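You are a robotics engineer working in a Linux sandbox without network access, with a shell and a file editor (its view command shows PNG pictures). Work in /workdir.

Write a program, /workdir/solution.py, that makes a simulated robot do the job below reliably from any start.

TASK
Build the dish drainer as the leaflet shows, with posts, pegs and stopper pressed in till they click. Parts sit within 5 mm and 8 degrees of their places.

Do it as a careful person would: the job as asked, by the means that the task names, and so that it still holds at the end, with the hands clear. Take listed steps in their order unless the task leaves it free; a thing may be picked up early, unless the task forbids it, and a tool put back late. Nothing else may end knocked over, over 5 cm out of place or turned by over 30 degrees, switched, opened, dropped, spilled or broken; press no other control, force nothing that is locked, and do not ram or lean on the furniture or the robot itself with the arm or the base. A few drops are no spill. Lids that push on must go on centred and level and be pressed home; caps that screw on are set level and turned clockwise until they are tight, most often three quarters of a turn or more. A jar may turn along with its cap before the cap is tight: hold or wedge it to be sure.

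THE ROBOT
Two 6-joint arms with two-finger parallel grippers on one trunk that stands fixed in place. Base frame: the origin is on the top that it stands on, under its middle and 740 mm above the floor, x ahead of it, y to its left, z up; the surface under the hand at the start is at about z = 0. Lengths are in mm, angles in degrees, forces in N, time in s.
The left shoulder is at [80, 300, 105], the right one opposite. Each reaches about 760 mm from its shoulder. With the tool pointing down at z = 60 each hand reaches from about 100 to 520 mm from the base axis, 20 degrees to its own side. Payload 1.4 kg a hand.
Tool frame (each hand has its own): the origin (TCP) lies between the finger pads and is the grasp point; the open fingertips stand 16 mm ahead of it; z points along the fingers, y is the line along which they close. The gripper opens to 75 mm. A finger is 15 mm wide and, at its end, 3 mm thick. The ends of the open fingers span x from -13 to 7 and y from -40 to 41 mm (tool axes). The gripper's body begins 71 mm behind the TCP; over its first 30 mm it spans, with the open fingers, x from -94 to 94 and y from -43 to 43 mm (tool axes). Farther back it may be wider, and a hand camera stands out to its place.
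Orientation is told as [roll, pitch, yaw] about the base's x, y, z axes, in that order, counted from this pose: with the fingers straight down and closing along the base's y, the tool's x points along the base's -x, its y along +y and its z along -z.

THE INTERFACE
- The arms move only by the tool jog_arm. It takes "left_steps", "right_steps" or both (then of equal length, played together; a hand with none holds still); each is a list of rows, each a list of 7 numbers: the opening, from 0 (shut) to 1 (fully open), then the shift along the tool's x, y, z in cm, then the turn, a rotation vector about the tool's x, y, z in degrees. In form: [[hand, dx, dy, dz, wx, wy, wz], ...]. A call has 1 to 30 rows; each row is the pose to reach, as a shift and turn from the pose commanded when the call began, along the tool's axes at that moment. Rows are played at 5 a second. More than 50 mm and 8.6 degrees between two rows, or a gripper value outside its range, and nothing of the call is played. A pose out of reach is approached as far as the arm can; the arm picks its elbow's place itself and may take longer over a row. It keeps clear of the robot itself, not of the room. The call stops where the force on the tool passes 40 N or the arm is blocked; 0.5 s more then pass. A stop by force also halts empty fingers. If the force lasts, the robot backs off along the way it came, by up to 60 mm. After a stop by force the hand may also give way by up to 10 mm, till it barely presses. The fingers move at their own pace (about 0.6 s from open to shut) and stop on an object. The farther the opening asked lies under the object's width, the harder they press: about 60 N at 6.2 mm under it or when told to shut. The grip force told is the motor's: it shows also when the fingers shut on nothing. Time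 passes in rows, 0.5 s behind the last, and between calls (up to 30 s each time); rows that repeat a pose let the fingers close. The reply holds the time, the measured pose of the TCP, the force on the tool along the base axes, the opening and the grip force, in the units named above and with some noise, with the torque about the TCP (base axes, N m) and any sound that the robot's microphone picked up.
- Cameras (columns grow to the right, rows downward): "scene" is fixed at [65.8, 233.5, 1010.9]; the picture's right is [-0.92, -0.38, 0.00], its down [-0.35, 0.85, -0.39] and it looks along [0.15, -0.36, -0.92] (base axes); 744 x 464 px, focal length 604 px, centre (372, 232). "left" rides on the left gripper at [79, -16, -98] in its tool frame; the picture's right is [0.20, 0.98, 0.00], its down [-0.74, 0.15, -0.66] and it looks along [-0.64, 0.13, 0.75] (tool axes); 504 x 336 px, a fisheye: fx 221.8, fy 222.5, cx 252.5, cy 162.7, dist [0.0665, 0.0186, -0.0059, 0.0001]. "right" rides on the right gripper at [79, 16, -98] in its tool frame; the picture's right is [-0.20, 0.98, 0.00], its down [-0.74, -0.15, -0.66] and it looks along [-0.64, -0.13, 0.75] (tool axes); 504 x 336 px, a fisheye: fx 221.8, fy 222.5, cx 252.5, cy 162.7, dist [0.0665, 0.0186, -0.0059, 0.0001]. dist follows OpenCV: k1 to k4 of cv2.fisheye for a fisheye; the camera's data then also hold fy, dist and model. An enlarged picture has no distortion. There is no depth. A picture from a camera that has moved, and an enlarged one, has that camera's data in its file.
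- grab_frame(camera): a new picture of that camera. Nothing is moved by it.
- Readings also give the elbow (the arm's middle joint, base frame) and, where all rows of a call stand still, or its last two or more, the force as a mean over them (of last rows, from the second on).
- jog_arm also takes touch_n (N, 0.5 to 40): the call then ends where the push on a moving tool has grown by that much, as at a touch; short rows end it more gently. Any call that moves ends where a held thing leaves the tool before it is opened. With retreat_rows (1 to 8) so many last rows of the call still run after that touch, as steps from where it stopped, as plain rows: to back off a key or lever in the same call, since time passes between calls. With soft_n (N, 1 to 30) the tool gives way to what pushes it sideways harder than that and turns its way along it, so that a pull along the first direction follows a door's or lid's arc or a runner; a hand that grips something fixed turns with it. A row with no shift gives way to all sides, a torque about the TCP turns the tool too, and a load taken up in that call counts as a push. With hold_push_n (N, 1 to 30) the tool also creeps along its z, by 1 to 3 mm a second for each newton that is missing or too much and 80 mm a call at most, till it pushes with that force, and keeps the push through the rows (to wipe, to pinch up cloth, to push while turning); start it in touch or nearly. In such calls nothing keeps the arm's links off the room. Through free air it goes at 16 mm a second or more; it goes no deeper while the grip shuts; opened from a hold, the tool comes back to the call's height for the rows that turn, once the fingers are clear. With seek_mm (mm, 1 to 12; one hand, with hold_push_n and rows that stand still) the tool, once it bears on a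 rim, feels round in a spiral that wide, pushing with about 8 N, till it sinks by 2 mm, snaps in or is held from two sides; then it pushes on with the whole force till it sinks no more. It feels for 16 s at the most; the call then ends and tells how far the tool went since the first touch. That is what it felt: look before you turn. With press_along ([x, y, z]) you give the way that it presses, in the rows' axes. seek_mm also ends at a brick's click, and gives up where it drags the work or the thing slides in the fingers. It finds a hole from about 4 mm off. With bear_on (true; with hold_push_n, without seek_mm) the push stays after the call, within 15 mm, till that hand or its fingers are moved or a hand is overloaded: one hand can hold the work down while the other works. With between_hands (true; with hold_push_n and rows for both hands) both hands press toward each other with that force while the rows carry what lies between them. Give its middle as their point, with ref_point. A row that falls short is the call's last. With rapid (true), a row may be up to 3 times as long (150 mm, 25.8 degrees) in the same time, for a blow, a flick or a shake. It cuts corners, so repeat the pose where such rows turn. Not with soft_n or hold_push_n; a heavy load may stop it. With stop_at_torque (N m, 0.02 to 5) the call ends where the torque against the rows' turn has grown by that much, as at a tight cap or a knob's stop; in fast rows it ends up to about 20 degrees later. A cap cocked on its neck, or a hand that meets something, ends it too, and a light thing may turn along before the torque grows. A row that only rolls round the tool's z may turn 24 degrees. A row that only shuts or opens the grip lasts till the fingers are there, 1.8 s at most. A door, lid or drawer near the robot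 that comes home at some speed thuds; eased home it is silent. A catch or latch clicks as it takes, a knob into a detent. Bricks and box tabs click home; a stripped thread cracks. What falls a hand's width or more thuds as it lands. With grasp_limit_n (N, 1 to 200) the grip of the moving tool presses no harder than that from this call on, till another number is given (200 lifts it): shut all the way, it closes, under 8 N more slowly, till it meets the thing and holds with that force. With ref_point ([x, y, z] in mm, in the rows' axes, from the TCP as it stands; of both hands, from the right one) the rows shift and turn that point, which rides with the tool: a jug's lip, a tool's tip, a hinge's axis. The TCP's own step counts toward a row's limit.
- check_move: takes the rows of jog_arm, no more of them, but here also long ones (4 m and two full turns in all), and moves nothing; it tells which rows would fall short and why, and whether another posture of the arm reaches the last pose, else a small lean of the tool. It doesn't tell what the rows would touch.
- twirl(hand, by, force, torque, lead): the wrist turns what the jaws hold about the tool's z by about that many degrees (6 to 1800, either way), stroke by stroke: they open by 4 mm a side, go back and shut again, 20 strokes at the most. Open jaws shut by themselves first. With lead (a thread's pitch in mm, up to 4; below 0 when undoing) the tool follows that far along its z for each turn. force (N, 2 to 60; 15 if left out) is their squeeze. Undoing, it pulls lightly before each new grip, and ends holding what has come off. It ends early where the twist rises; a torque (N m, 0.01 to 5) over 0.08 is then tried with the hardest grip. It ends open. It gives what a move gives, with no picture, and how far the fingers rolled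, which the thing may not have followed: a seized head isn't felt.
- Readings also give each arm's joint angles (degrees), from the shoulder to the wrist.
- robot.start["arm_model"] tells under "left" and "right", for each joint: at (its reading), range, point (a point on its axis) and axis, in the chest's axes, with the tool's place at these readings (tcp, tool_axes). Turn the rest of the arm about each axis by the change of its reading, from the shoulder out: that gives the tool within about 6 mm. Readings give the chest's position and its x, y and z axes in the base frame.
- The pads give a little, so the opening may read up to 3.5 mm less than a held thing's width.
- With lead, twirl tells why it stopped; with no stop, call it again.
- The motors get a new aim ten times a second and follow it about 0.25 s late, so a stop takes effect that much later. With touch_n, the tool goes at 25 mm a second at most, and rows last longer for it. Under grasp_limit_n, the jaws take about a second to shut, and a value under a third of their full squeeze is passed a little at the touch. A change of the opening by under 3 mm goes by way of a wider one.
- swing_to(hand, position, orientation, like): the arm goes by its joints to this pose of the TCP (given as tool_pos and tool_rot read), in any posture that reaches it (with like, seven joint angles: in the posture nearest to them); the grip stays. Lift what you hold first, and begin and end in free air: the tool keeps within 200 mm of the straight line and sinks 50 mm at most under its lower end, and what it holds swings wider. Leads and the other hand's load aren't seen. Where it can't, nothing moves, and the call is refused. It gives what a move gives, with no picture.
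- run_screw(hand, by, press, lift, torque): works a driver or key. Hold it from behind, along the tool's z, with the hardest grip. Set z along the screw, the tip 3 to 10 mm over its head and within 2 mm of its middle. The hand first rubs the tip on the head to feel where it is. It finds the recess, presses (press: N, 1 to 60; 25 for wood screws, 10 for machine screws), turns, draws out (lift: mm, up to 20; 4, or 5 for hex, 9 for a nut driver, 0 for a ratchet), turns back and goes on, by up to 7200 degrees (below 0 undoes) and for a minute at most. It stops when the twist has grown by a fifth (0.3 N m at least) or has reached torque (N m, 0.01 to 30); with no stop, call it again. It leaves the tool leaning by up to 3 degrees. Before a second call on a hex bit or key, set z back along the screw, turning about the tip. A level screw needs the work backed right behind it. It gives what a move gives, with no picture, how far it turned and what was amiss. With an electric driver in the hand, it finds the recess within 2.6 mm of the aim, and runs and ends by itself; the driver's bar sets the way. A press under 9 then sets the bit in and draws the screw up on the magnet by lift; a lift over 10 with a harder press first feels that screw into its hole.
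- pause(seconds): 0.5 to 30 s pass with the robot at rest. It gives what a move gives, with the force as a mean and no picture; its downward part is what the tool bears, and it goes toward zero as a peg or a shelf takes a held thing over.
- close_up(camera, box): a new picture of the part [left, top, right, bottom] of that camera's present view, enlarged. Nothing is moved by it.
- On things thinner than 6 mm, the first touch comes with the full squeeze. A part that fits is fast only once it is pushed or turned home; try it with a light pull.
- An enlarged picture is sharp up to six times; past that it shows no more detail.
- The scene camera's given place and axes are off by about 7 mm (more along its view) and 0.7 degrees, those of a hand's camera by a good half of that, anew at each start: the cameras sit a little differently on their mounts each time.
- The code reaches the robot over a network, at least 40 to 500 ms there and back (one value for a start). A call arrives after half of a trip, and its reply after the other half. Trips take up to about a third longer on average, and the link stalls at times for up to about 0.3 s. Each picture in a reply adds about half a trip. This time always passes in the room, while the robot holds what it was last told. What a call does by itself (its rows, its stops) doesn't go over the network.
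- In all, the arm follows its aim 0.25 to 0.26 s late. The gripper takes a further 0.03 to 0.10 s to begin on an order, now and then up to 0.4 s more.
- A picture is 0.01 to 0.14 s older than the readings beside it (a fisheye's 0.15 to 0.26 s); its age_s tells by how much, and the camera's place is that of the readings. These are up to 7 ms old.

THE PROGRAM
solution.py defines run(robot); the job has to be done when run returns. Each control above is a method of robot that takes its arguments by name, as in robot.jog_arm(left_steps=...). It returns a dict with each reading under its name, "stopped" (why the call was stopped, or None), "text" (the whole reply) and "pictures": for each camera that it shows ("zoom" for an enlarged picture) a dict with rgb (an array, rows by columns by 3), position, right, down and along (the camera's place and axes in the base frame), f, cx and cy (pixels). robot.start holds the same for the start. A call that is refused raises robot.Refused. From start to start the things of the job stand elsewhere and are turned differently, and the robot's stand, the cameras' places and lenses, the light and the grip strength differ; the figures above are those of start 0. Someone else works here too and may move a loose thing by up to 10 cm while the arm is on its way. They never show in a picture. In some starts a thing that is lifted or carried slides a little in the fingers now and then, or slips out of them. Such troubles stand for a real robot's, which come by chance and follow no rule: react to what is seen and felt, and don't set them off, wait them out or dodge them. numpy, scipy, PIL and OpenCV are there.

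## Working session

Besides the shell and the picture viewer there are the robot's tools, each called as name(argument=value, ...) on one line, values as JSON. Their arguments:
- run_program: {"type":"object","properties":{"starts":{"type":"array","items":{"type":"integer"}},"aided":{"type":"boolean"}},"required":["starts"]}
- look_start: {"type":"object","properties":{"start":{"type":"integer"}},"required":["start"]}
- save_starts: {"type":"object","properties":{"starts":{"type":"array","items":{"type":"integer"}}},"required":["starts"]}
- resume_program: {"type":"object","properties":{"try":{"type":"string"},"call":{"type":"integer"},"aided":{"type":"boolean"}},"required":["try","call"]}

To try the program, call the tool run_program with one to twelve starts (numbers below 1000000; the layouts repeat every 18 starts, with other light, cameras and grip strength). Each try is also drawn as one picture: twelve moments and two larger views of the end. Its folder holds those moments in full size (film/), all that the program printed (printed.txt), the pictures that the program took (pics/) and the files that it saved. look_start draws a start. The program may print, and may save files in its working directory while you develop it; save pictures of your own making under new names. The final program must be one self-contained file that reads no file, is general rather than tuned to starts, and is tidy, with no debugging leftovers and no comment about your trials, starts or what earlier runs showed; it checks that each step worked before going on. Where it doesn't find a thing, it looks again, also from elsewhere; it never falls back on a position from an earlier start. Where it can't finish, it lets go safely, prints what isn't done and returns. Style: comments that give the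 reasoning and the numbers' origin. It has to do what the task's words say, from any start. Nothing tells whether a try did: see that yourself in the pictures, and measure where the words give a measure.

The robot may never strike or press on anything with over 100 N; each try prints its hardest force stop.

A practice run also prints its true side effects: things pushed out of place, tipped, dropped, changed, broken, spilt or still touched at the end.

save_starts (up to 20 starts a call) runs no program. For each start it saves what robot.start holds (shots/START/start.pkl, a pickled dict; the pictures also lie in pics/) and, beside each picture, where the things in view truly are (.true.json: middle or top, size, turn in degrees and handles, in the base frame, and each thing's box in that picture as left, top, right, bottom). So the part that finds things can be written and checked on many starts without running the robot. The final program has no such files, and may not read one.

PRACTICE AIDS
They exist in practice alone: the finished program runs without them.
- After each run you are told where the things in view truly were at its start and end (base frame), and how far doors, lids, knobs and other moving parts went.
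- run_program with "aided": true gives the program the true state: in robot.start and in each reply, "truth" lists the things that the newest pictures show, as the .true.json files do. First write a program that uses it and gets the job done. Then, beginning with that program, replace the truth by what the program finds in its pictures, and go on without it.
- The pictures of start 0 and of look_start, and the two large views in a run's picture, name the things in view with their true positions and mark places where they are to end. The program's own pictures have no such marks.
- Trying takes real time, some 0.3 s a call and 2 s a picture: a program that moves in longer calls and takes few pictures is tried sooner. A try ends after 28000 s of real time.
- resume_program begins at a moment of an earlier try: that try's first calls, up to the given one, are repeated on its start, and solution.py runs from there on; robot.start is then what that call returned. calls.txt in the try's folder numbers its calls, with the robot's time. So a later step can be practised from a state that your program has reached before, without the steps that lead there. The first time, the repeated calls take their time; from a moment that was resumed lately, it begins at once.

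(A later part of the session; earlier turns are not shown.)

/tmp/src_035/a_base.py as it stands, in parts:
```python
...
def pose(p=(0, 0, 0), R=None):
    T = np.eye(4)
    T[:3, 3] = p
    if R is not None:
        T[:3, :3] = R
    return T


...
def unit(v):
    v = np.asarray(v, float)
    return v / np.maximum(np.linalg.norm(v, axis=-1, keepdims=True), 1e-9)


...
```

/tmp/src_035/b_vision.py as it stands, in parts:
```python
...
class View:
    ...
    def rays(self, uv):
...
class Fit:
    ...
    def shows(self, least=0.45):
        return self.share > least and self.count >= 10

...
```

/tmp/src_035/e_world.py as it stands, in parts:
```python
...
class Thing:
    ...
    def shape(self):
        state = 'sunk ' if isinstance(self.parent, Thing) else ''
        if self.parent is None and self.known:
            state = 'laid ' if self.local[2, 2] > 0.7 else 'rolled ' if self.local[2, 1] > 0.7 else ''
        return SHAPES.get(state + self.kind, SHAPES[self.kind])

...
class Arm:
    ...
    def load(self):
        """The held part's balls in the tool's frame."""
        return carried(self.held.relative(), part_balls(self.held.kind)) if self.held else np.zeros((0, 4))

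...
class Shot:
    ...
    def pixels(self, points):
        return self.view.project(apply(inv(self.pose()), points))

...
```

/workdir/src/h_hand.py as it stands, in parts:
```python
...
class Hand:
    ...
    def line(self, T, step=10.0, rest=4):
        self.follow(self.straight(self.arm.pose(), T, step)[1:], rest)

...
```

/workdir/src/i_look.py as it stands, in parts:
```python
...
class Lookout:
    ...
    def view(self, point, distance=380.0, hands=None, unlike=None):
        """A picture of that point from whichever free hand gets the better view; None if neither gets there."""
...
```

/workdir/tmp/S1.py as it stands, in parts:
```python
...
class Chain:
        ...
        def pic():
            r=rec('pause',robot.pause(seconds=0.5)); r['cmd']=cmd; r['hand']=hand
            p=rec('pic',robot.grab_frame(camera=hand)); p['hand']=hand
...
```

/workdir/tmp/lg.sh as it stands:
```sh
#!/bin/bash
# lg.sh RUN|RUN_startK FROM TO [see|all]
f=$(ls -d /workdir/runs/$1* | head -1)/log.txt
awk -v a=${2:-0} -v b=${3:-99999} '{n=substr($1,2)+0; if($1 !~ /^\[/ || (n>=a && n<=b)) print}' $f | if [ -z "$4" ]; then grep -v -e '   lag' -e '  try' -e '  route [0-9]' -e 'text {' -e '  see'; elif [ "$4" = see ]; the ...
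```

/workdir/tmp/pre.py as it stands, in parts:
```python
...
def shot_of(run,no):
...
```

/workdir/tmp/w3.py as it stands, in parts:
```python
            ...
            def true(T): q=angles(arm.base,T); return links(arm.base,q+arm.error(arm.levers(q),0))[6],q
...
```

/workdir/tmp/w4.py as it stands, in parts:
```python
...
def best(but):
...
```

```bash
cd /workdir && tmp/lg.sh 036_start127 56 60 see; tmp/lg.sh 036_start127 405 440 see | cut -c1-200 | head -90; ls runs/036_start127 runs/036_start127/st | head -40; cat tmp/sheet.py
```

```text
[58 217]   see left holder 0.84 245 [-0.13  1.03 -1.23  0.05  0.22  0.14] [360.3  188.66  -0.  ] True
[58 218]   see left rack 0.69 24 [-0.27  0.06 -0.34  0.03 -0.02 -0.02] [ 354.89 -342.28    0.16] True
[58 218]   see left long rail 0.99 88 [-0.03 -0.08  0.03  0.   -0.01 -0.01] [199.97 -94.49  -0.03] True
[58 218]   see left long rail 0.98 89 [-0.22 -0.42 -0.1  -0.   -0.03 -0.01] [104.13 -85.75   0.11] True
[58 218]   see left short rail 0.98 50 [ 0.03  0.08 -0.16  0.    0.05  0.02] [390.4   85.67  -0.24] True
[58 218]   see left short rail 1.0 45 [ 0.04 -0.04  0.03  0.01  0.03  0.01] [331.96 140.33  -0.08] True
[58 218]   see left cup 0.84 27 [ 0.    0.   -0.12 -0.01 -0.01  0.05] [ 141.33 -406.93   -0.04] True
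[58 221]   lead stopper [334.65 247.1   13.06] [ 0.99 -0.09 -0.15] 1.0 [(0.19, 26), (1.0, 18)] True []
[58 222]   lead stopper [343.02 244.71  38.  ] [-0.  0. -1.] 1.0 [(0.0, 28), (0.61, 18)] True []
[58 222]   lead stopper [351.37 244.23   0.  ] [0. 0. 1.] 1.0 [(0.12, 24), (0.62, 16)] True []
[58 223]   lead stopper [ 236.99 -268.25   29.92] [ 0.02 -0.99 -0.1 ] 0.85 [(0.71, 14), (0.06, 17)] True (np.float64(0.32857142857142857), np.False_)
[58 225]  look at [444. 192.  10.] ['stopper']
[60 230]   see left tray 0.71 317 [ 0.21 -1.56 -0.22 -0.03  0.11 -0.15] [ 413.02 -107.31    0.11] True
[60 231]   see left holder 0.85 262 [-0.28 -0.56 -0.13 -0.03  0.07  0.04] [360.45 188.5   -0.01] True
[60 231]   see left rack 0.62 64 [-0.14 -0.01  0.11 -0.01 -0.02 -0.  ] [ 354.95 -342.36    0.17] True
[60 231]   see left short rail 1.0 49 [ 0.02 -0.03  0.05  0.    0.01  0.01] [390.48  85.63  -0.23] True
[60 231]   see left short rail 1.0 24 [-0.04 -0.06  0.04  0.01  0.02  0.02] [332.06 140.27  -0.08] True
[60 235]   lead stopper [335.05 246.76  13.2 ] [ 0.99 -0.08 -0.14] 0.85 [(1.0, 32), (1.0, 18)] True (np.float64(1.0), True)
[60 235]   lead stopper [341.16 243.45  26.32] [ 0.73  0.66 -0.15] 0.85 [(0.15, 34), (0.24, 17)] False False
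[60 235]   lead stopper [360.1  246.8    4.31] [0.18 0.35 0.92] 0.85 [(0.52, 23), (0.06, 18)] True (np.float64(0.24535024154589372), np.False_)
[60 236]   lead stopper [373.16 246.89   9.55] [-0.99 -0.04 -0.11] 0.85 [(0.61, 33), (0.35, 17)] True (np.float64(0.40757575757575754), np.False_)
[60 236]   lead stopper [355.03 261.6   49.86] [ 0. -0. -1.] 0.85 [(0.14, 29), (0.0, 15)] False False
[60 237] TROUBLE no way to take the stopper
[60 237] MARK trouble
[60 237] MARK done 0 stopper
[406 1226]   see right tray 0.82 108 [-0.27 -0.45 -0.73 -0.14 -0.04  0.06] [ 410.02 -107.6    -1.91] True
[406 1226]   see right short rail 1.0 206 [ 0.28 -0.29  0.32 -1.26 -0.45 -0.3 ] [ 412.16 -250.95   73.  ] True
[406 1226] MARK done 17 short rail
[407 1229] PLAN short rail left 3.0 [35.91  0.   19.55] [ 0.57  0.   -0.82] [388.01  85.46  -0.36] [0. 0. 1.] 16 
[408 1231]  near 1.6 18.2
[410 1236]   see left holder 0.94 189 [-0.12 -1.03 -0.67 -0.06 -0.43  0.27] [365.87 190.9    0.17] True
[410 1236]   see left stopper 0.13 3 [-0.28 -0.25 -0.7  -0.05  0.14  0.  ] [334.29 247.99  13.26] False
[410 1236]   see left short rail 1.0 168 [-0.26  1.1  -1.43  0.17  0.1  -0.06] [387.46  85.72  -0.5 ] True
[410 1236]   review left stopper 0.12 24
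[410 1236]   see left stopper 0.12 3 [-0.28 -0.24 -0.67 -0.05  0.13 -0.  ] [334.46 247.81  13.46] False
[410 1236]   LOST stopper
[410 1237] TROUBLE not where it was: stopper
[410 1237] MARK trouble
[425 1263]   see scene tray 0.8 672 [ 0.45  0.34  0.12 -0.08 -0.   -0.16] [ 410.17 -107.97   -1.8 ] True
[425 1263]   see scene holder 0.98 123 [-0.29 -0.58 -0.05 -0.    0.01  0.13] [365.95 190.36   0.46] True
[425 1263]   see scene rack 0.99 126 [ 1.22 -1.14  0.25 -0.06 -0.08 -0.22] [ 349.5  -342.7     0.12] True
[425 1263]   see scene short rail 1.0 62 [ 0.19  0.05 -0.02 -0.    0.01  0.  ] [387.43  85.72  -0.51] True
[425 1265]   lead stopper [333.48 247.15  13.06] [ 0.99 -0.08 -0.15] 1.0 [(1.0, 18)] True (np.float64(1.0), np.False_)
[425 1265]   lead stopper [333.95 247.47  12.22] [ 0.98 -0.09 -0.17] 0.85 [(1.0, 18)] True (np.float64(0.85), np.False_)
[425 1265]   lead stopper [330.28 246.14  26.37] [ 0.98 -0.08 -0.17] 0.85 [(1.0, 18)] False False
[425 1265]   lead stopper [349.88 244.07   0.  ] [0. 0. 1.] 1.0 [(0.56, 16)] True (np.float64(0.5625), np.False_)
[425 1265]   lead stopper [ 431.27 -256.16    0.  ] [0. 0. 1.] 1.0 [(0.57, 14)] True (np.float64(0.5714285714285714), np.False_)
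[425 1265]   lead stopper [346.33 243.62  13.65] [ 0.13 -0.03  0.99] 0.85 [(0.81, 16)] False False
[425 1266]  look at [350.59 245.74  10.49] ['stopper']
[428 1274]   see left tray 0.63 245 [ 0.16 -2.34 -2.83 -0.35  0.25 -0.18] [ 409.89 -107.68   -1.81] True
[428 1274]   see left holder 0.8 120 [-0.42  0.32 -0.42 -0.05  0.02  0.06] [365.82 190.57   0.39] True
[428 1274]   see left short rail 0.99 66 [ 0.09  0.32 -0.38  0.    0.05  0.03] [387.49  85.91  -0.57] True
[428 1276]   lead stopper [333.5  247.39  13.06] [ 0.98 -0.09 -0.15] 1.0 [(0.15, 26), (1.0, 18)] True []
[428 1276]   lead stopper [334.19 247.55  11.27] [ 0.98 -0.09 -0.17] 0.85 [(0.16, 25), (1.0, 18)] True []
[428 1276]   lead stopper [ 430.79 -257.82    0.  ] [0. 0. 1.] 1.0 [(0.0, 0), (0.67, 15)] True (np.float64(0.6666666666666666), np.False_)
[428 1277]  look at [ 430.79 -257.82   17.36] ['stopper']
[431 1287]   see right tray 0.8 717 [ 1.96 -0.09  0.55  0.14 -0.06 -0.1 ] [ 409.84 -107.8    -1.62] True
[431 1287]   see right rack 0.92 99 [ 0.31 -0.63  0.02 -0.01 -0.   -0.21] [ 349.57 -343.07    0.07] True
[431 1287]   see right short rail 0.0 0 [0. 0. 0. 0. 0. 0.] [387.45  85.89  -0.57] False
[431 1288]   lead stopper [ 430.84 -258.19    0.  ] [0. 0. 1.] 1.0 [(0.1, 20), (0.0, 0), (0.62, 16)] True []
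[431 1289]  look at [288. 189.  10.] ['stopper']
[434 1300]   see left holder 1.0 178 [ 1.51 -0.21  0.76 -0.08 -0.27  0.13] [365.87 190.47   0.5 ] True
[434 1300]   see left short rail 1.0 50 [-0.36 -0.24 -0.09  0.02  0.01 -0.1 ] [387.32  85.74  -0.58] True
[434 1302]   lead stopper [333.51 247.71  13.06] [ 0.98 -0.11 -0.15] 1.0 [(1.0, 20), (0.17, 24), (1.0, 18)] True []
[434 1302]   lead stopper [333.47 247.44  13.71] [ 0.98 -0.1  -0.15] 0.85 [(1.0, 20), (0.17, 24), (1.0, 18)] True []
[434 1302]   lead stopper [332.9  246.82  16.53] [ 0.98 -0.1  -0.16] 0.85 [(1.0, 20), (0.0, 26), (1.0, 18)] True []
[434 1302]   lead stopper [349.03 243.93   0.  ] [0. 0. 1.] 1.0 [(0.75, 16), (0.0, 25), (0.47, 19)] True []
[434 1302]   lead stopper [345.67 237.25  15.99] [-0.01  0.02  1.  ] 0.85 [(0.6, 15), (0.04, 24), (0.06, 18)] False []
[434 1302]   lead stopper [344.96 233.37  49.28] [ 0.09  0.23 -0.97] 0.85 [(0.58, 19), (0.04, 28), (0.07, 14)] False []
[434 1303]  look at [420. 195.  10.] ['stopper']
[437 1314]   see left holder 1.0 143 [ 0.11 -1.03  0.09 -0.07 -0.06 -0.14] [365.89 190.52   0.48] True
[437 1314]   see left short rail 1.0 83 [ 0.06 -0.11  0.08 -0.01  0.02  0.06] [387.33  85.74  -0.58] True
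[437 1316]   lead stopper [333.64 247.39  13.06] [ 0.98 -0.09 -0.15] 1.0 [(1.0, 32), (0.15, 26), (1.0, 18)] True []
[437 1317]   lead stopper [333.62 247.56  12.68] [ 0.98 -0.1  -0.15] 0.85 [(1.0, 31), (0.16, 25), (1.0, 18)] True []
[437 1317]   lead stopper [334.72 246.64  18.59] [ 0.94 -0.07 -0.34] 0.85 [(1.0, 31), (0.04, 26), (1.0, 17)] True []
[437 1317]   lead stopper [363.69 245.06  38.  ] [ 0. -0. -1.] 1.0 [(0.58, 24), (0.12, 26), (0.47, 17)] True []
[437 1317]   lead stopper [363.69 245.06  38.  ] [-0.  0. -1.] 1.0 [(0.57, 23), (0.12, 26), (0.47, 17)] True []
[437 1317]   lead stopper [357.84 240.47  54.56] [ 0.25  0.06 -0.97] 0.85 [(0.53, 32), (0.12, 26), (0.13, 15)] False []
[437 1318]  look at [366.  69.  10.] ['stopper']
[439 1325]   see left tray 0.77 666 [ 0.6   3.52  3.38  0.24 -0.26  0.09] [ 409.95 -108.     -1.53] True
[439 1325]   see left holder 1.0 127 [ 0.08  0.39  0.3   0.02  0.01 -0.04] [365.89 190.34   0.46] True
[439 1325]   see left rack 0.9 65 [-0.09 -0.01  0.07 -0.    0.04  0.01] [ 349.57 -343.44    0.09] True
[439 1325]   see left short rail 1.0 94 [ 0.07  0.28 -0.1  -0.02  0.01 -0.04] [387.38  85.67  -0.61] True
[439 1327]   lead stopper [333.53 247.36  13.06] [ 0.98 -0.09 -0.15] 1.0 [(0.86, 29), (0.15, 26), (1.0, 18)] True []
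[439 1327]   lead stopper [333.39 246.57  15.82] [ 0.98 -0.07 -0.21] 0.85 [(0.9, 30), (0.08, 25), (1.0, 18)] True []
[439 1327]   lead stopper [333.65 247.13  14.06] [ 0.98 -0.08 -0.19] 0.85 [(0.9, 30), (0.15, 27), (1.0, 18)] True []
[439 1328]   lead stopper [ 411.13 -211.97   38.  ] [ 0.  0. -1.] 1.0 [(0.56, 18), (0.0, 0), (0.0, 0)] False []
[439 1328]   lead stopper [ 410.67 -212.35   38.  ] [-0. -0. -1.] 1.0 [(0.56, 18), (0.0, 0), (0.0, 0)] False []
[439 1328]   lead stopper [360.05 226.98  47.84] [ 0.02  0.28 -0.96] 0.85 [(0.55, 22), (0.19, 27), (0.0, 17)] False []
[439 1328]  look at [282. 195.  10.] ['stopper']
runs/036_start127:
calls.txt
film
film.png
log.txt
pics
printed.txt
rec.pkl
solution.py
st

runs/036_start127/st:
fit0008.jpg
fit0010.jpg
fit0012.jpg
fit0014.jpg
fit0015.jpg
fit0020.jpg
fit0025.jpg
fit0032.jpg
fit0035.jpg
fit0037.jpg
fit0041.jpg
fit0047.jpg
fit0055.jpg
fit0058.jpg
fit0060.jpg
fit0061.jpg
fit0064.jpg
fit0070.jpg
fit0072.jpg
fit0074.jpg
fit0080.jpg
fit0081.jpg
fit0084.jpg
fit0090.jpg
fit0092.jpg
fit0094.jpg
fit0096.jpg
fit0102.jpg
import cv2,glob,numpy as np,sys
# sheet.py RUN [cols] [first] [last] [width]
run=glob.glob('/workdir/runs/%s*'%sys.argv[1])[0]; a=[int(v) for v in sys.argv[2:]]+[3,0,99999,660][len(sys.argv)-2:]
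fs=[f for f in sorted(glob.glob(run+'/st/fit*.jpg')) if a[1]<=int(f[-8:-4])<=a[2]]
W=a[3];H=W*2//3;ims=[]
for f in fs:
    i=cv2.imread(f); s=min(W/i.shape[1],H/i.shape[0]); i=cv2.resize(i,None,fx=s,fy=s,interpolation=cv2.INTER_AREA)
    o=np.zeros((H,W,3),np.uint8); o[:i.shape[0],:i.shape[1]]=i[:H,:W]; cv2.putText(o,f[-8:-4],(4,18),0,0.6,(0,255,255),2); ims.append(o)
while len(ims)%a[0]: ims.append(ims[0]*0)
cv2.imwrite('/workdir/tmp/a.png',np.vstack([np.hstack(ims[i:i+a[0]]) for i in range(0,len(ims),a[0])]))
print(len(fs))
```

```bash
cd /workdir && cat > tmp/pick.py <<'E'
import cv2,glob,numpy as np,sys
run=glob.glob('/workdir/runs/%s*'%sys.argv[1])[0]; cols=int(sys.argv[2]); W=int(sys.argv[3]); H=W*2//3; ims=[]
for n in sys.argv[4:]:
    f=run+'/st/fit%04d.jpg'%int(n)
    i=cv2.imread(f); s=min(W/i.shape[1],H/i.shape[0]); i=cv2.resize(i,None,fx=s,fy=s,interpolation=cv2.INTER_AREA)
    o=np.zeros((H,W,3),np.uint8); o[:i.shape[0],:i.shape[1]]=i[:H,:W]; cv2.putText(o,n,(4,18),0,0.6,(0,255,255),2); ims.append(o)
while len(ims)%cols: ims.append(ims[0]*0)
cv2.imwrite('/workdir/tmp/a.png',np.vstack([np.hstack(ims[i:i+cols]) for i in range(0,len(ims),cols)]))
E
python3 tmp/pick.py 036_start127 2 800 58 410 428 437; sed -n 1,449p src/b_vision.py | grep -n -e '^def ' -e '^class ' -e '    def '
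```

```text
5:def soft(x, lo, hi):
10:class View:
13:    def __init__(self, pic, gain=None):
28:    def placed(pic):
33:    def grey_of(img):
47:    def project(self, P):
56:    def rays(self, uv):
66:    def inside(self, uv, margin=3):
73:    def colour(self, name):
80:def colour_score(c, name):
126:def look_up(img, uv):
135:def ring(r, z, n=32, at=(0, 0)):
140:def oblong(hx, hy, z, corner=0.0, at=(0, 0)):
150:def turned(*profile):
155:def block(hx, hy, z0, z1, at=(0, 0)):
159:def along_loop(loop, step):
170:class Shape:
176:    def __init__(self, colour, pieces, faces=(), outline=True, low=False, up=2):
181:class Body:
184:    def __init__(self, *members):
188:def outline_of(piece, T):
200:def silhouettes(view, shape, S):
214:def edge_points(view, body, T, others=(), blocked=None, spacing=3.5, most=900):
244:    def id_at(offset):
261:def edge_pixels(view, T, X, tan):
268:def nudged(T, x):
273:def twist(A, B):
279:def adjoint(T):
288:def spread(shift, turn):
293:def moved_to(cov, T):
298:def pixel_rates(view, T, X):
305:def find_edges(view, uv, normal, kind, reach):
343:def outbid(uv, normal, offset):
355:class Fit:
361:    def __init__(self, T, info=None, pull=None, share=0.0, count=0, total=0):
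366:    def shows(self, least=0.45):
369:    def denies(self):
374:def refine(view, body, T, prior, cov, others=(), blocked=None, reaches=(6, 4, 2.5, 2, 2)):
400:def guesses(view, body, prior, cov, others=(), blocked=None, keep=4):
439:def locate(view, body, prior, cov, others=(), blocked=None):
```

View /workdir/tmp/a.png

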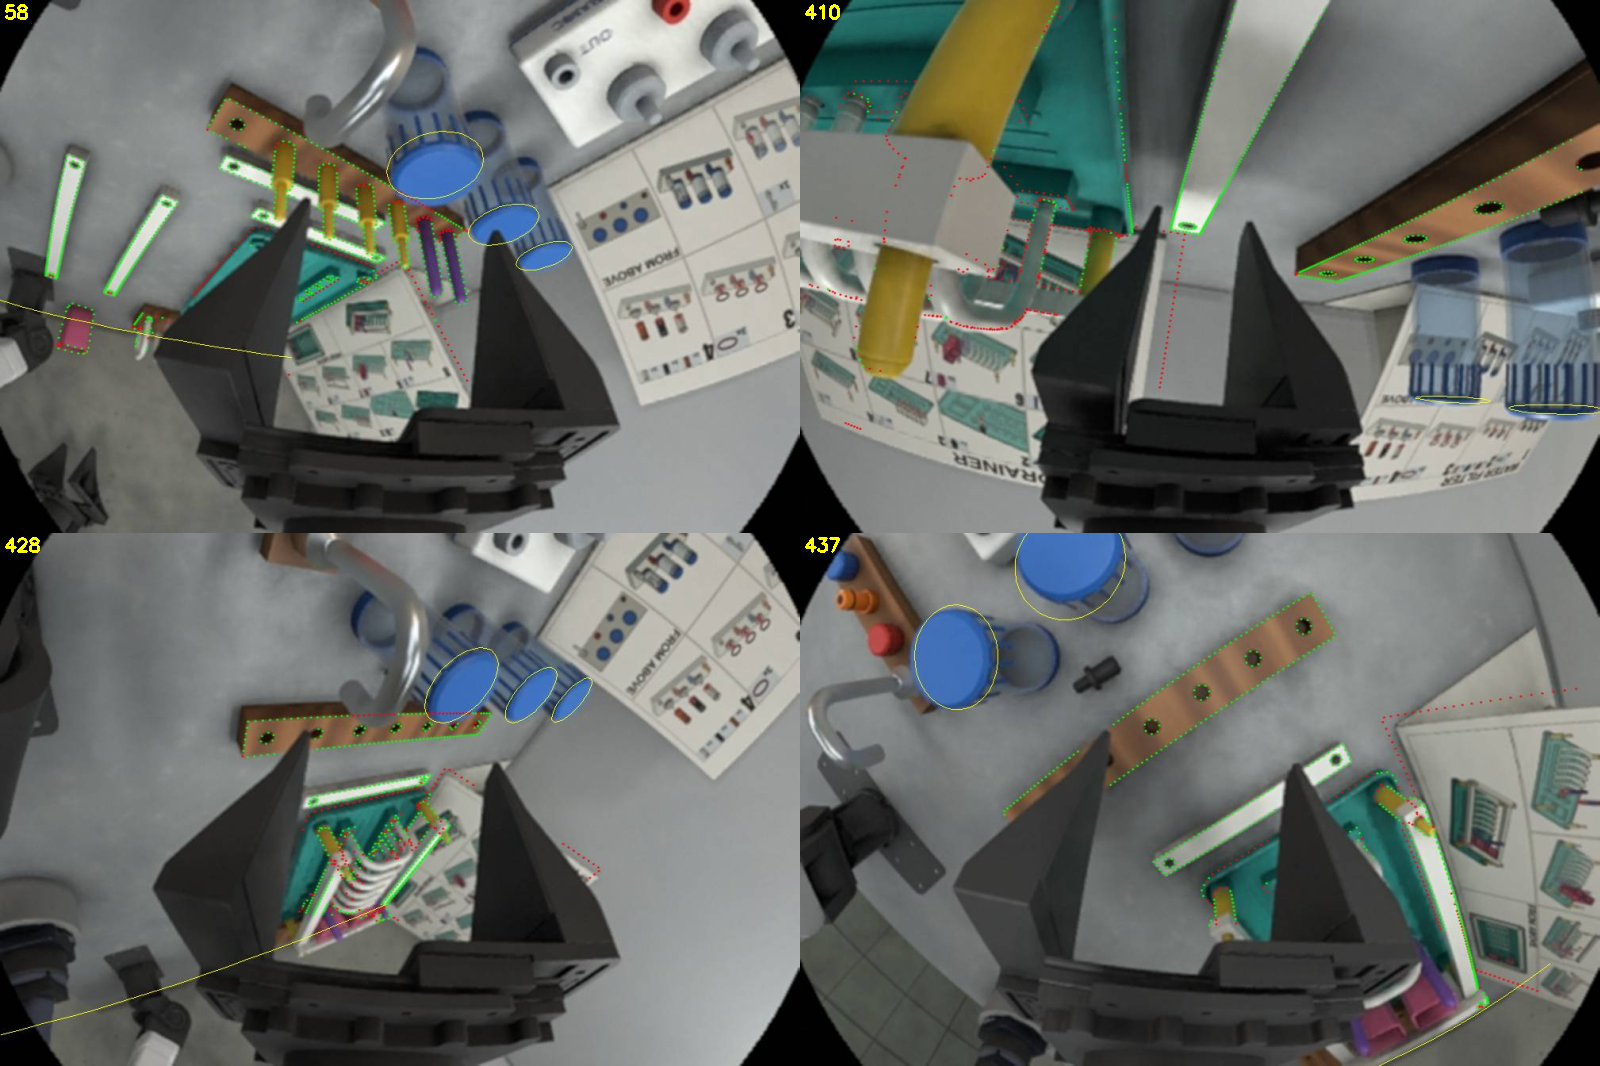

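```bash
cd /workdir && export OMP_NUM_THREADS=1 OPENBLAS_NUM_THREADS=1 && sed -n 198,260p src/b_vision.py; sed -n 353,372p src/b_vision.py; grep -n -i -e jar src/c_parts.py; cat src/d_arm.py | sed -n 55,102p
cat > tmp/z1.py <<'E'
exec(open('/workdir/tmp/pre.py').read())
log=lambda *a:None
def ray(no,uv):
    w,s=shot_of('036_start127',no); C=s.pose(); d=s.view.rays(np.array(uv,float))@C[:3,:3].T
    return C[:3,3],unit(d),w
def tri(obs):
    A=np.zeros((3,3));b=np.zeros(3);rs=[]
    for no,uv in obs:
        o,d,w=ray(no,uv); M=np.eye(3)-np.outer(d,d); A+=M;b+=M@o; rs.append((o,M))
    p=np.linalg.solve(A,b); return p,[round(float(np.linalg.norm(M@(p-o))),1) for o,M in rs],w
k=504/800
p,e,w=tri([(58,(317*k,108*k)),(428,(352*k,(690-533)*k)),(437,((878-800)*k,(752-533)*k))]); print(p,e,w.jars)
p,e,w=tri([(58,(398*k,30*k)),(428,(405*k,(650-533)*k)),(437,((822-800)*k,(700-533)*k))]); print(p,e)
for no in (58,428,437): print(ray(no,(250,160))[0])
E
python3 tmp/z1.py; python3 -c "
import json
for t in json.load(open('/workdir/shots/1/pics/000_scene.true.json'))['things']: print({k:t[k] for k in t if k in('name','centre','size','top')})"
```

```text
def silhouettes(view, shape, S):
    """For each piece of a shape at camera-frame pose S: its distance, its outline, and that in pixels."""
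    found = []
    for piece in shape.pieces:
        loop = outline_of(piece, S)
        if loop is not None:
            # A fisheye bends long edges, so these get points in between.
            dense = np.linspace(loop, np.roll(loop, -1, 0), 8 if np.ptp(loop, axis=0).max() > 40 else 1, False, axis=1)
            uv = view.project(apply(S, dense.reshape(-1, 3)))
            far = np.linalg.norm(apply(S, piece.mean(0))) + 1e4 * shape.low
            found.append((far, loop, np.round(np.clip(uv, -4000, 4000) * 16).astype(np.int32)))
    return found


def edge_points(view, body, T, others=(), blocked=None, spacing=3.5, most=900):
    """The visible edge points of `body` at camera-frame pose T: places, tangents and kinds.

    All pieces, also those of `others` (colour, silhouettes), are painted far to near to tell what is hidden.
    """
    layers = [(s.colour, silhouettes(view, s, T @ L)) for s, L in body.members] + list(others)
    X, tan, kind, owner, sharp = [], [], [], [], []
    for k, (shape, L) in enumerate(body.members):
        eye = inv(T @ L)[:3, 3]
        loops = [(loop, shape.colour, False) for _, loop, _ in layers[k][1] if shape.outline]
        loops += [(loop[::-1], name, True) for loop, name in shape.faces if (eye - loop[0])[shape.up] > 5]
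        for loop, name, is_face in loops:
            p, t = along_loop(loop, spacing * max(np.linalg.norm(eye), 60.0) / view.f[0])
            X.append(apply(L, p))
            tan.append(t @ L[:3, :3].T)
            kind += [name] * len(p)
            owner += [k + 1] * len(p)
            sharp += [is_face] * len(p)
    if not X:
        return np.zeros((0, 3)), np.zeros((0, 3)), np.array([], str)
    ids = np.zeros((view.h, view.w), np.uint8)
    paint = [(far, k + 1, uv) for k, (_, pieces) in enumerate(layers) for far, _, uv in pieces]
    for _, k, uv in sorted(paint, key=lambda item: -item[0]):
        cv2.fillPoly(ids, [uv], k, shift=4)
    if blocked is not None:
        ids[blocked] = 255
    X, tan, kind, owner, sharp = np.vstack(X), np.vstack(tan), np.array(kind), np.array(owner), np.array(sharp)
    uv, normal = edge_pixels(view, T, X, tan)
    ok = view.inside(uv) & (apply(T, X)[:, 2] > 5)

    def id_at(offset):
        px = np.round(uv + offset * normal).astype(int)
        return ids[np.clip(px[:, 1], 0, view.h - 1), np.clip(px[:, 0], 0, view.w - 1)]

    inner, outer = id_at(-1.5), id_at(2.2)
    colours = np.array([''] + [colour for colour, _ in layers] + [''] * (255 - len(layers)))
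    ok &= (inner == owner) & (outer != 255)
    ok &= np.where(sharp, (outer == owner) | (outer == 0) | (colours[outer] == 'teal'),
                   colours[outer] != colours[owner])
    on_tray = np.isin(kind, ('white', 'pink', 'purple', 'yellow')) & (colours[outer] == 'teal')
    kind = np.where(on_tray, np.char.add(kind, ' on teal'), kind)
    keep = np.flatnonzero(ok)
    if len(keep) > most:
        keep = keep[np.linspace(0, len(keep) - 1, most).astype(int)]
    return X[keep], tan[keep], kind[keep]




class Fit:
    """A body's pose in the camera's frame, and the share and count of its `total` edge points that matched.

    `info` and `pull` are what the picture alone tells: curvature and slope of its log-likelihood at T.
    """

    def __init__(self, T, info=None, pull=None, share=0.0, count=0, total=0):
        self.T, self.info, self.pull = T, info, pull
        self.share, self.count, self.total = share, count, total
        self.surprise = 0.0  # the squared number of standard deviations from the expected pose

    def shows(self, least=0.45):
        return self.share > least and self.count >= 10

    def denies(self):
        """Enough of the body should be in sight, and it isn't."""
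        return self.share < 0.3 and self.total >= 20

18:JAR_LID = 105.0   # mean height of the lids of the neighbouring kit's jars
19:BENCH = 785.0     # from those jars to the wall on the right
124:    'jar': Shape('blue', [turned((31, 0), (31, 105), (25, 110))]),
177:    'jar': [slab((0, 0, 50), (19, 32, 62), 12, rz(turn)) for turn in (0, 60, 120)],

def finger_balls(opening):
    """The fingers as balls (x, y, z, radius) in the tool's frame; they slant back and thicken upward."""
    balls = []
    for z in (14, 9, 3, -4, -12, -21, -32, -44, -57):
        back, front, thick = (np.interp(z, (-58, -12, 16), v) for v in ((-59, -29, -5), (6, 10, 6), (29, 8, 3.5)))
        r = thick / 2
        for x in np.linspace(back + r, front - r, max(int((front - back) / max(1.3 * thick, 5)), 2) + 1):
            balls += [(x, side * (opening / 2 + r), z, r) for side in (1, -1)]
    return np.array(balls)


def palm_balls(opening, side):
    """The gripper's body with its slides, the stick and the camera, and the motor behind them."""
    wide = max(43.0, opening / 2 + 42) - 14
    return np.array([(x, y, -86, 18) for x in (-76, -44, -10) for y in np.linspace(-wide, wide, 5)]
                    + [(x, -side * 16, -108, 15) for x in (10, 35, 60)] + [(84, -side * 16, -102, 24)]
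                    + [(-44, 0, z, 38) for z in (-118, -155)])


# Balls along the links, each in the frame of the joint that carries it.
LINK_BALLS = {1: [(0, 0, z, 42) for z in (40, 85, 130, 175, 220)],
              2: [(0, 0, 0, 52), (-45, 0, 45, 50)] + [(-50 + 10 * k, 0, 95 + 38 * k, 40) for k in range(4)],
              3: [(0, 0, 0, 44), (-45, 0, 25, 35), (-40, 0, 74, 38), (-72, 0, 74, 34)]}


def carried(T, balls):
    """Balls given in the frame T, or in each of a stack of frames."""
    balls = np.asarray(balls, float)
    centres = balls[:, :3] @ np.swapaxes(T[..., :3, :3], -1, -2) + T[..., None, :3, 3]
    return np.concatenate([centres, np.broadcast_to(balls[:, 3:], centres.shape[:-1] + (1,))], -1)


def part_balls(kind):
    balls = []
    for T, half, r in SOLIDS[kind]:
        axes = [np.linspace(-h, h, int(2 * h / max(2 * r, 20)) + 2) if h > 0 else [0] for h in half]
        balls += [(*p, r) for p in apply(T, np.stack(np.meshgrid(*axes), -1).reshape(-1, 3))]
    return np.array(balls)


# The arms' feet with their plates, and the mast between them.
FEET = {name: [slab(b + [0, 0, 3], (36, 100, 3)), slab(b + [0, 0, 35], (40, 40, 35), 10),
               rod(b + [0, 0, 70], b + [0, 0, 100], 52)] for name, b in BASES.items()}
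# Fingers may reach over a plate, but the gripper's body stays out of the block that encloses the whole foot.
FOOT_BLOCKS = [slab(b + [0, 0, 28], (36, 106, 28)) for b in BASES.values()]
MAST = [rod((0, 0, 0), (0, 0, 30), 52), rod((0, 0, 60), (0, 0, 90), 36), rod((0, 0, 90), (-155, 0, 550), 24),
        slab((-130, 0, 650), (80, 80, 80), 40)]
[232.59 291.24 105.46] [0.9, 0.7, 0.2] [array([400.68, 292.86, 105.  ]), array([314.27, 290.23, 105.  ]), array([486.31, 289.47, 105.  ])]
[230.81 335.73 122.54] [9.4, 11.1, 3.7]
[175.56 372.88 239.1 ]
[142.57 371.24 222.99]
[419.83 208.52 277.04]
{'name': 'drip tray', 'centre': [419.0, -106.0, 11.0], 'size': [320.0, 200.0, 21.0]}
{'name': 'plate hoop', 'centre': [270.0, -339.0, 47.0], 'size': [10.0, 92.0, 84.0]}
{'name': 'plate hoop', 'centre': [306.0, -340.0, 47.0], 'size': [10.0, 92.0, 84.0]}
{'name': 'plate hoop', 'centre': [342.0, -341.0, 47.0], 'size': [10.0, 92.0, 84.0]}
{'name': 'plate hoop', 'centre': [378.0, -343.0, 47.0], 'size': [10.0, 92.0, 84.0]}
{'name': 'plate hoop', 'centre': [414.0, -344.0, 47.0], 'size': [10.0, 92.0, 84.0]}
{'name': 'plate hoop', 'centre': [450.0, -346.0, 47.0], 'size': [10.0, 92.0, 84.0]}
{'name': 'cutlery cup', 'centre': [147.0, -405.0, 40.0], 'size': [46.0, 54.0, 80.0]}
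{'name': 'cutlery cup', 'centre': [575.0, -408.0, 40.0], 'size': [46.0, 54.0, 80.0]}
{'name': 'long rail', 'centre': [205.0, -93.0, 7.0], 'size': [308.0, 18.0, 14.0]}
{'name': 'short rail', 'centre': [396.0, 87.0, 7.0], 'size': [188.0, 18.0, 14.0]}
{'name': 'long rail', 'centre': [109.0, -84.0, 7.0], 'size': [308.0, 18.0, 14.0]}
{'name': 'short rail', 'centre': [338.0, 142.0, 7.0], 'size': [188.0, 18.0, 14.0]}
{'name': 'corner post', 'centre': [278.0, 190.0, 50.0], 'size': [16.0, 16.0, 85.0]}
{'name': 'corner post', 'centre': [322.0, 190.0, 50.0], 'size': [16.0, 16.0, 85.0]}
{'name': 'corner post', 'centre': [366.0, 190.0, 50.0], 'size': [16.0, 16.0, 85.0]}
```

```bash
cd /workdir && export OMP_NUM_THREADS=1 OPENBLAS_NUM_THREADS=1 && cat > tmp/z2.py <<'E'
exec(open('/workdir/tmp/pre.py').read())
log=lambda *a:None
import os
runs={}
for d in sorted(glob.glob('/workdir/runs/03[456]_start*')):
    runs[int(d.split('start')[1])%18]=d
ims=[]
for l in range(18):
    d=runs[l]; best=None
    for f in sorted(glob.glob(d+'/st/shot*.pkl'))[:12]:
        no=int(f[-8:-4]); w,s=shot_of(os.path.basename(d),no)
        if s.name=='scene' and s.view.w>700:
            if not w.jars: continue
            y=np.median(w.jars,0)[1]; x=min(j[0] for j in w.jars)
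            P=np.stack(np.meshgrid(np.arange(560,100,-1.5),np.arange(y+200,y-140,-1.5),[120.],indexing='ij'),-1)[:,:,0]
            score=s.shows(P).mean()
            if best is None or score>best[0]:
                uv=s.pixels(P).astype(np.float32); im=cv2.remap(s.pic['rgb'],uv[...,0],uv[...,1],cv2.INTER_LINEAR)[...,::-1].copy()
                for j in w.jars: cv2.circle(im,(int((y+200-j[1])/1.5),int((560-j[0])/1.5)),2,(0,0,255),-1)
                cv2.line(im,(int(170/1.5),0),(int(170/1.5),999),(0,255,0),1)
                cv2.putText(im,'%d y%d x%d'%(l,y,x),(2,14),0,0.5,(0,255,255),1); best=score,im
    ims.append(best[1][:306,:226])
cv2.imwrite('/workdir/tmp/a.png',np.vstack([np.hstack(ims[i:i+6]) for i in range(0,18,6)]))
E
python3 tmp/z2.py
```

```text
(no output)
```

View /workdir/tmp/a.png

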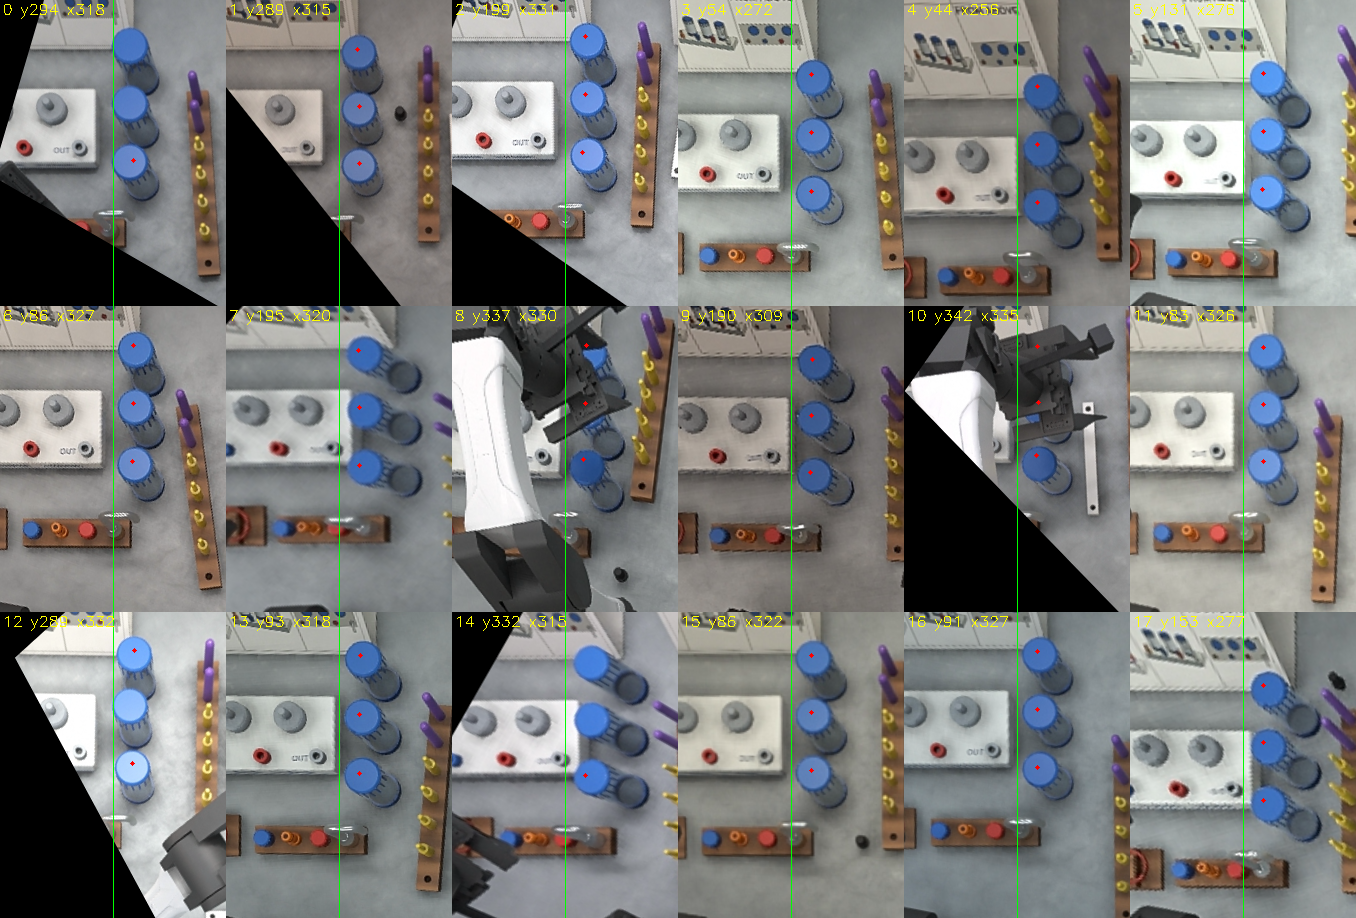

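```bash
cd /workdir && export OMP_NUM_THREADS=1 OPENBLAS_NUM_THREADS=1 && cp -r src /tmp/src_036 && ls runs/036_start127/st | grep -v -e fit -e shot; cat tmp/m3.py | head -70; cat tmp/m5.py; cat tmp/ed.py
```

```text
job0020.pkl
job0041.pkl
job0060.pkl
job0080.pkl
job0102.pkl
job0124.pkl
job0148.pkl
job0168.pkl
job0188.pkl
job0206.pkl
job0227.pkl
job0243.pkl
job0259.pkl
job0278.pkl
job0297.pkl
job0316.pkl
job0341.pkl
job0362.pkl
job0383.pkl
job0406.pkl
job0410.pkl
job0474.pkl
job0506.pkl
job0560.pkl
job0565.pkl
def main(robot):
    whole_job(robot)
CASES = {('026_start57', 33): [0], ('026_start55', 409): [15, 16], ('026_start59', 348): [15, 16]}
def main(robot):
    for (name, call), seats in CASES.items():
        rec = {r[0]: r for r in pickle.load(open('/workdir/runs/%s/rec.pkl' % name, 'rb'))}
        t = [rec[k][3].get('t') for k in range(call, call - 5, -1) if rec[k][3].get('t') is not None][0]
        if abs(t - robot.start.get('t', -99)) < 4:
            break
    else:
        print('no case', robot.start.get('t')); return
    N['calls'] = call
    job = undump('/workdir/runs/%s/st/job%04d.pkl' % (name, call))
    for k in seats:
        job.mount(*SEATS[k]); mark(job, 'done %d' % k)
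        print(k, job.world.done(SEATS[k][1]))
    job.finish()
def _p(f): return f if '/' in f else '/workdir/src/'+f+('' if f.endswith('.py') else '.py')
def sub(f,a,b,n=1):
    f=_p(f); s=open(f).read(); assert a in s,(f,a); open(f,'w').write(s.replace(a,b) if n==0 else s.replace(a,b,n))
def between(f,a,b,new):
    """replace from the start of a up to (not including) b"""
    f=_p(f); s=open(f).read(); i=s.index(a); j=len(s) if b is None else s.index(b,i+1); open(f,'w').write(s[:i]+new+s[j:])
```

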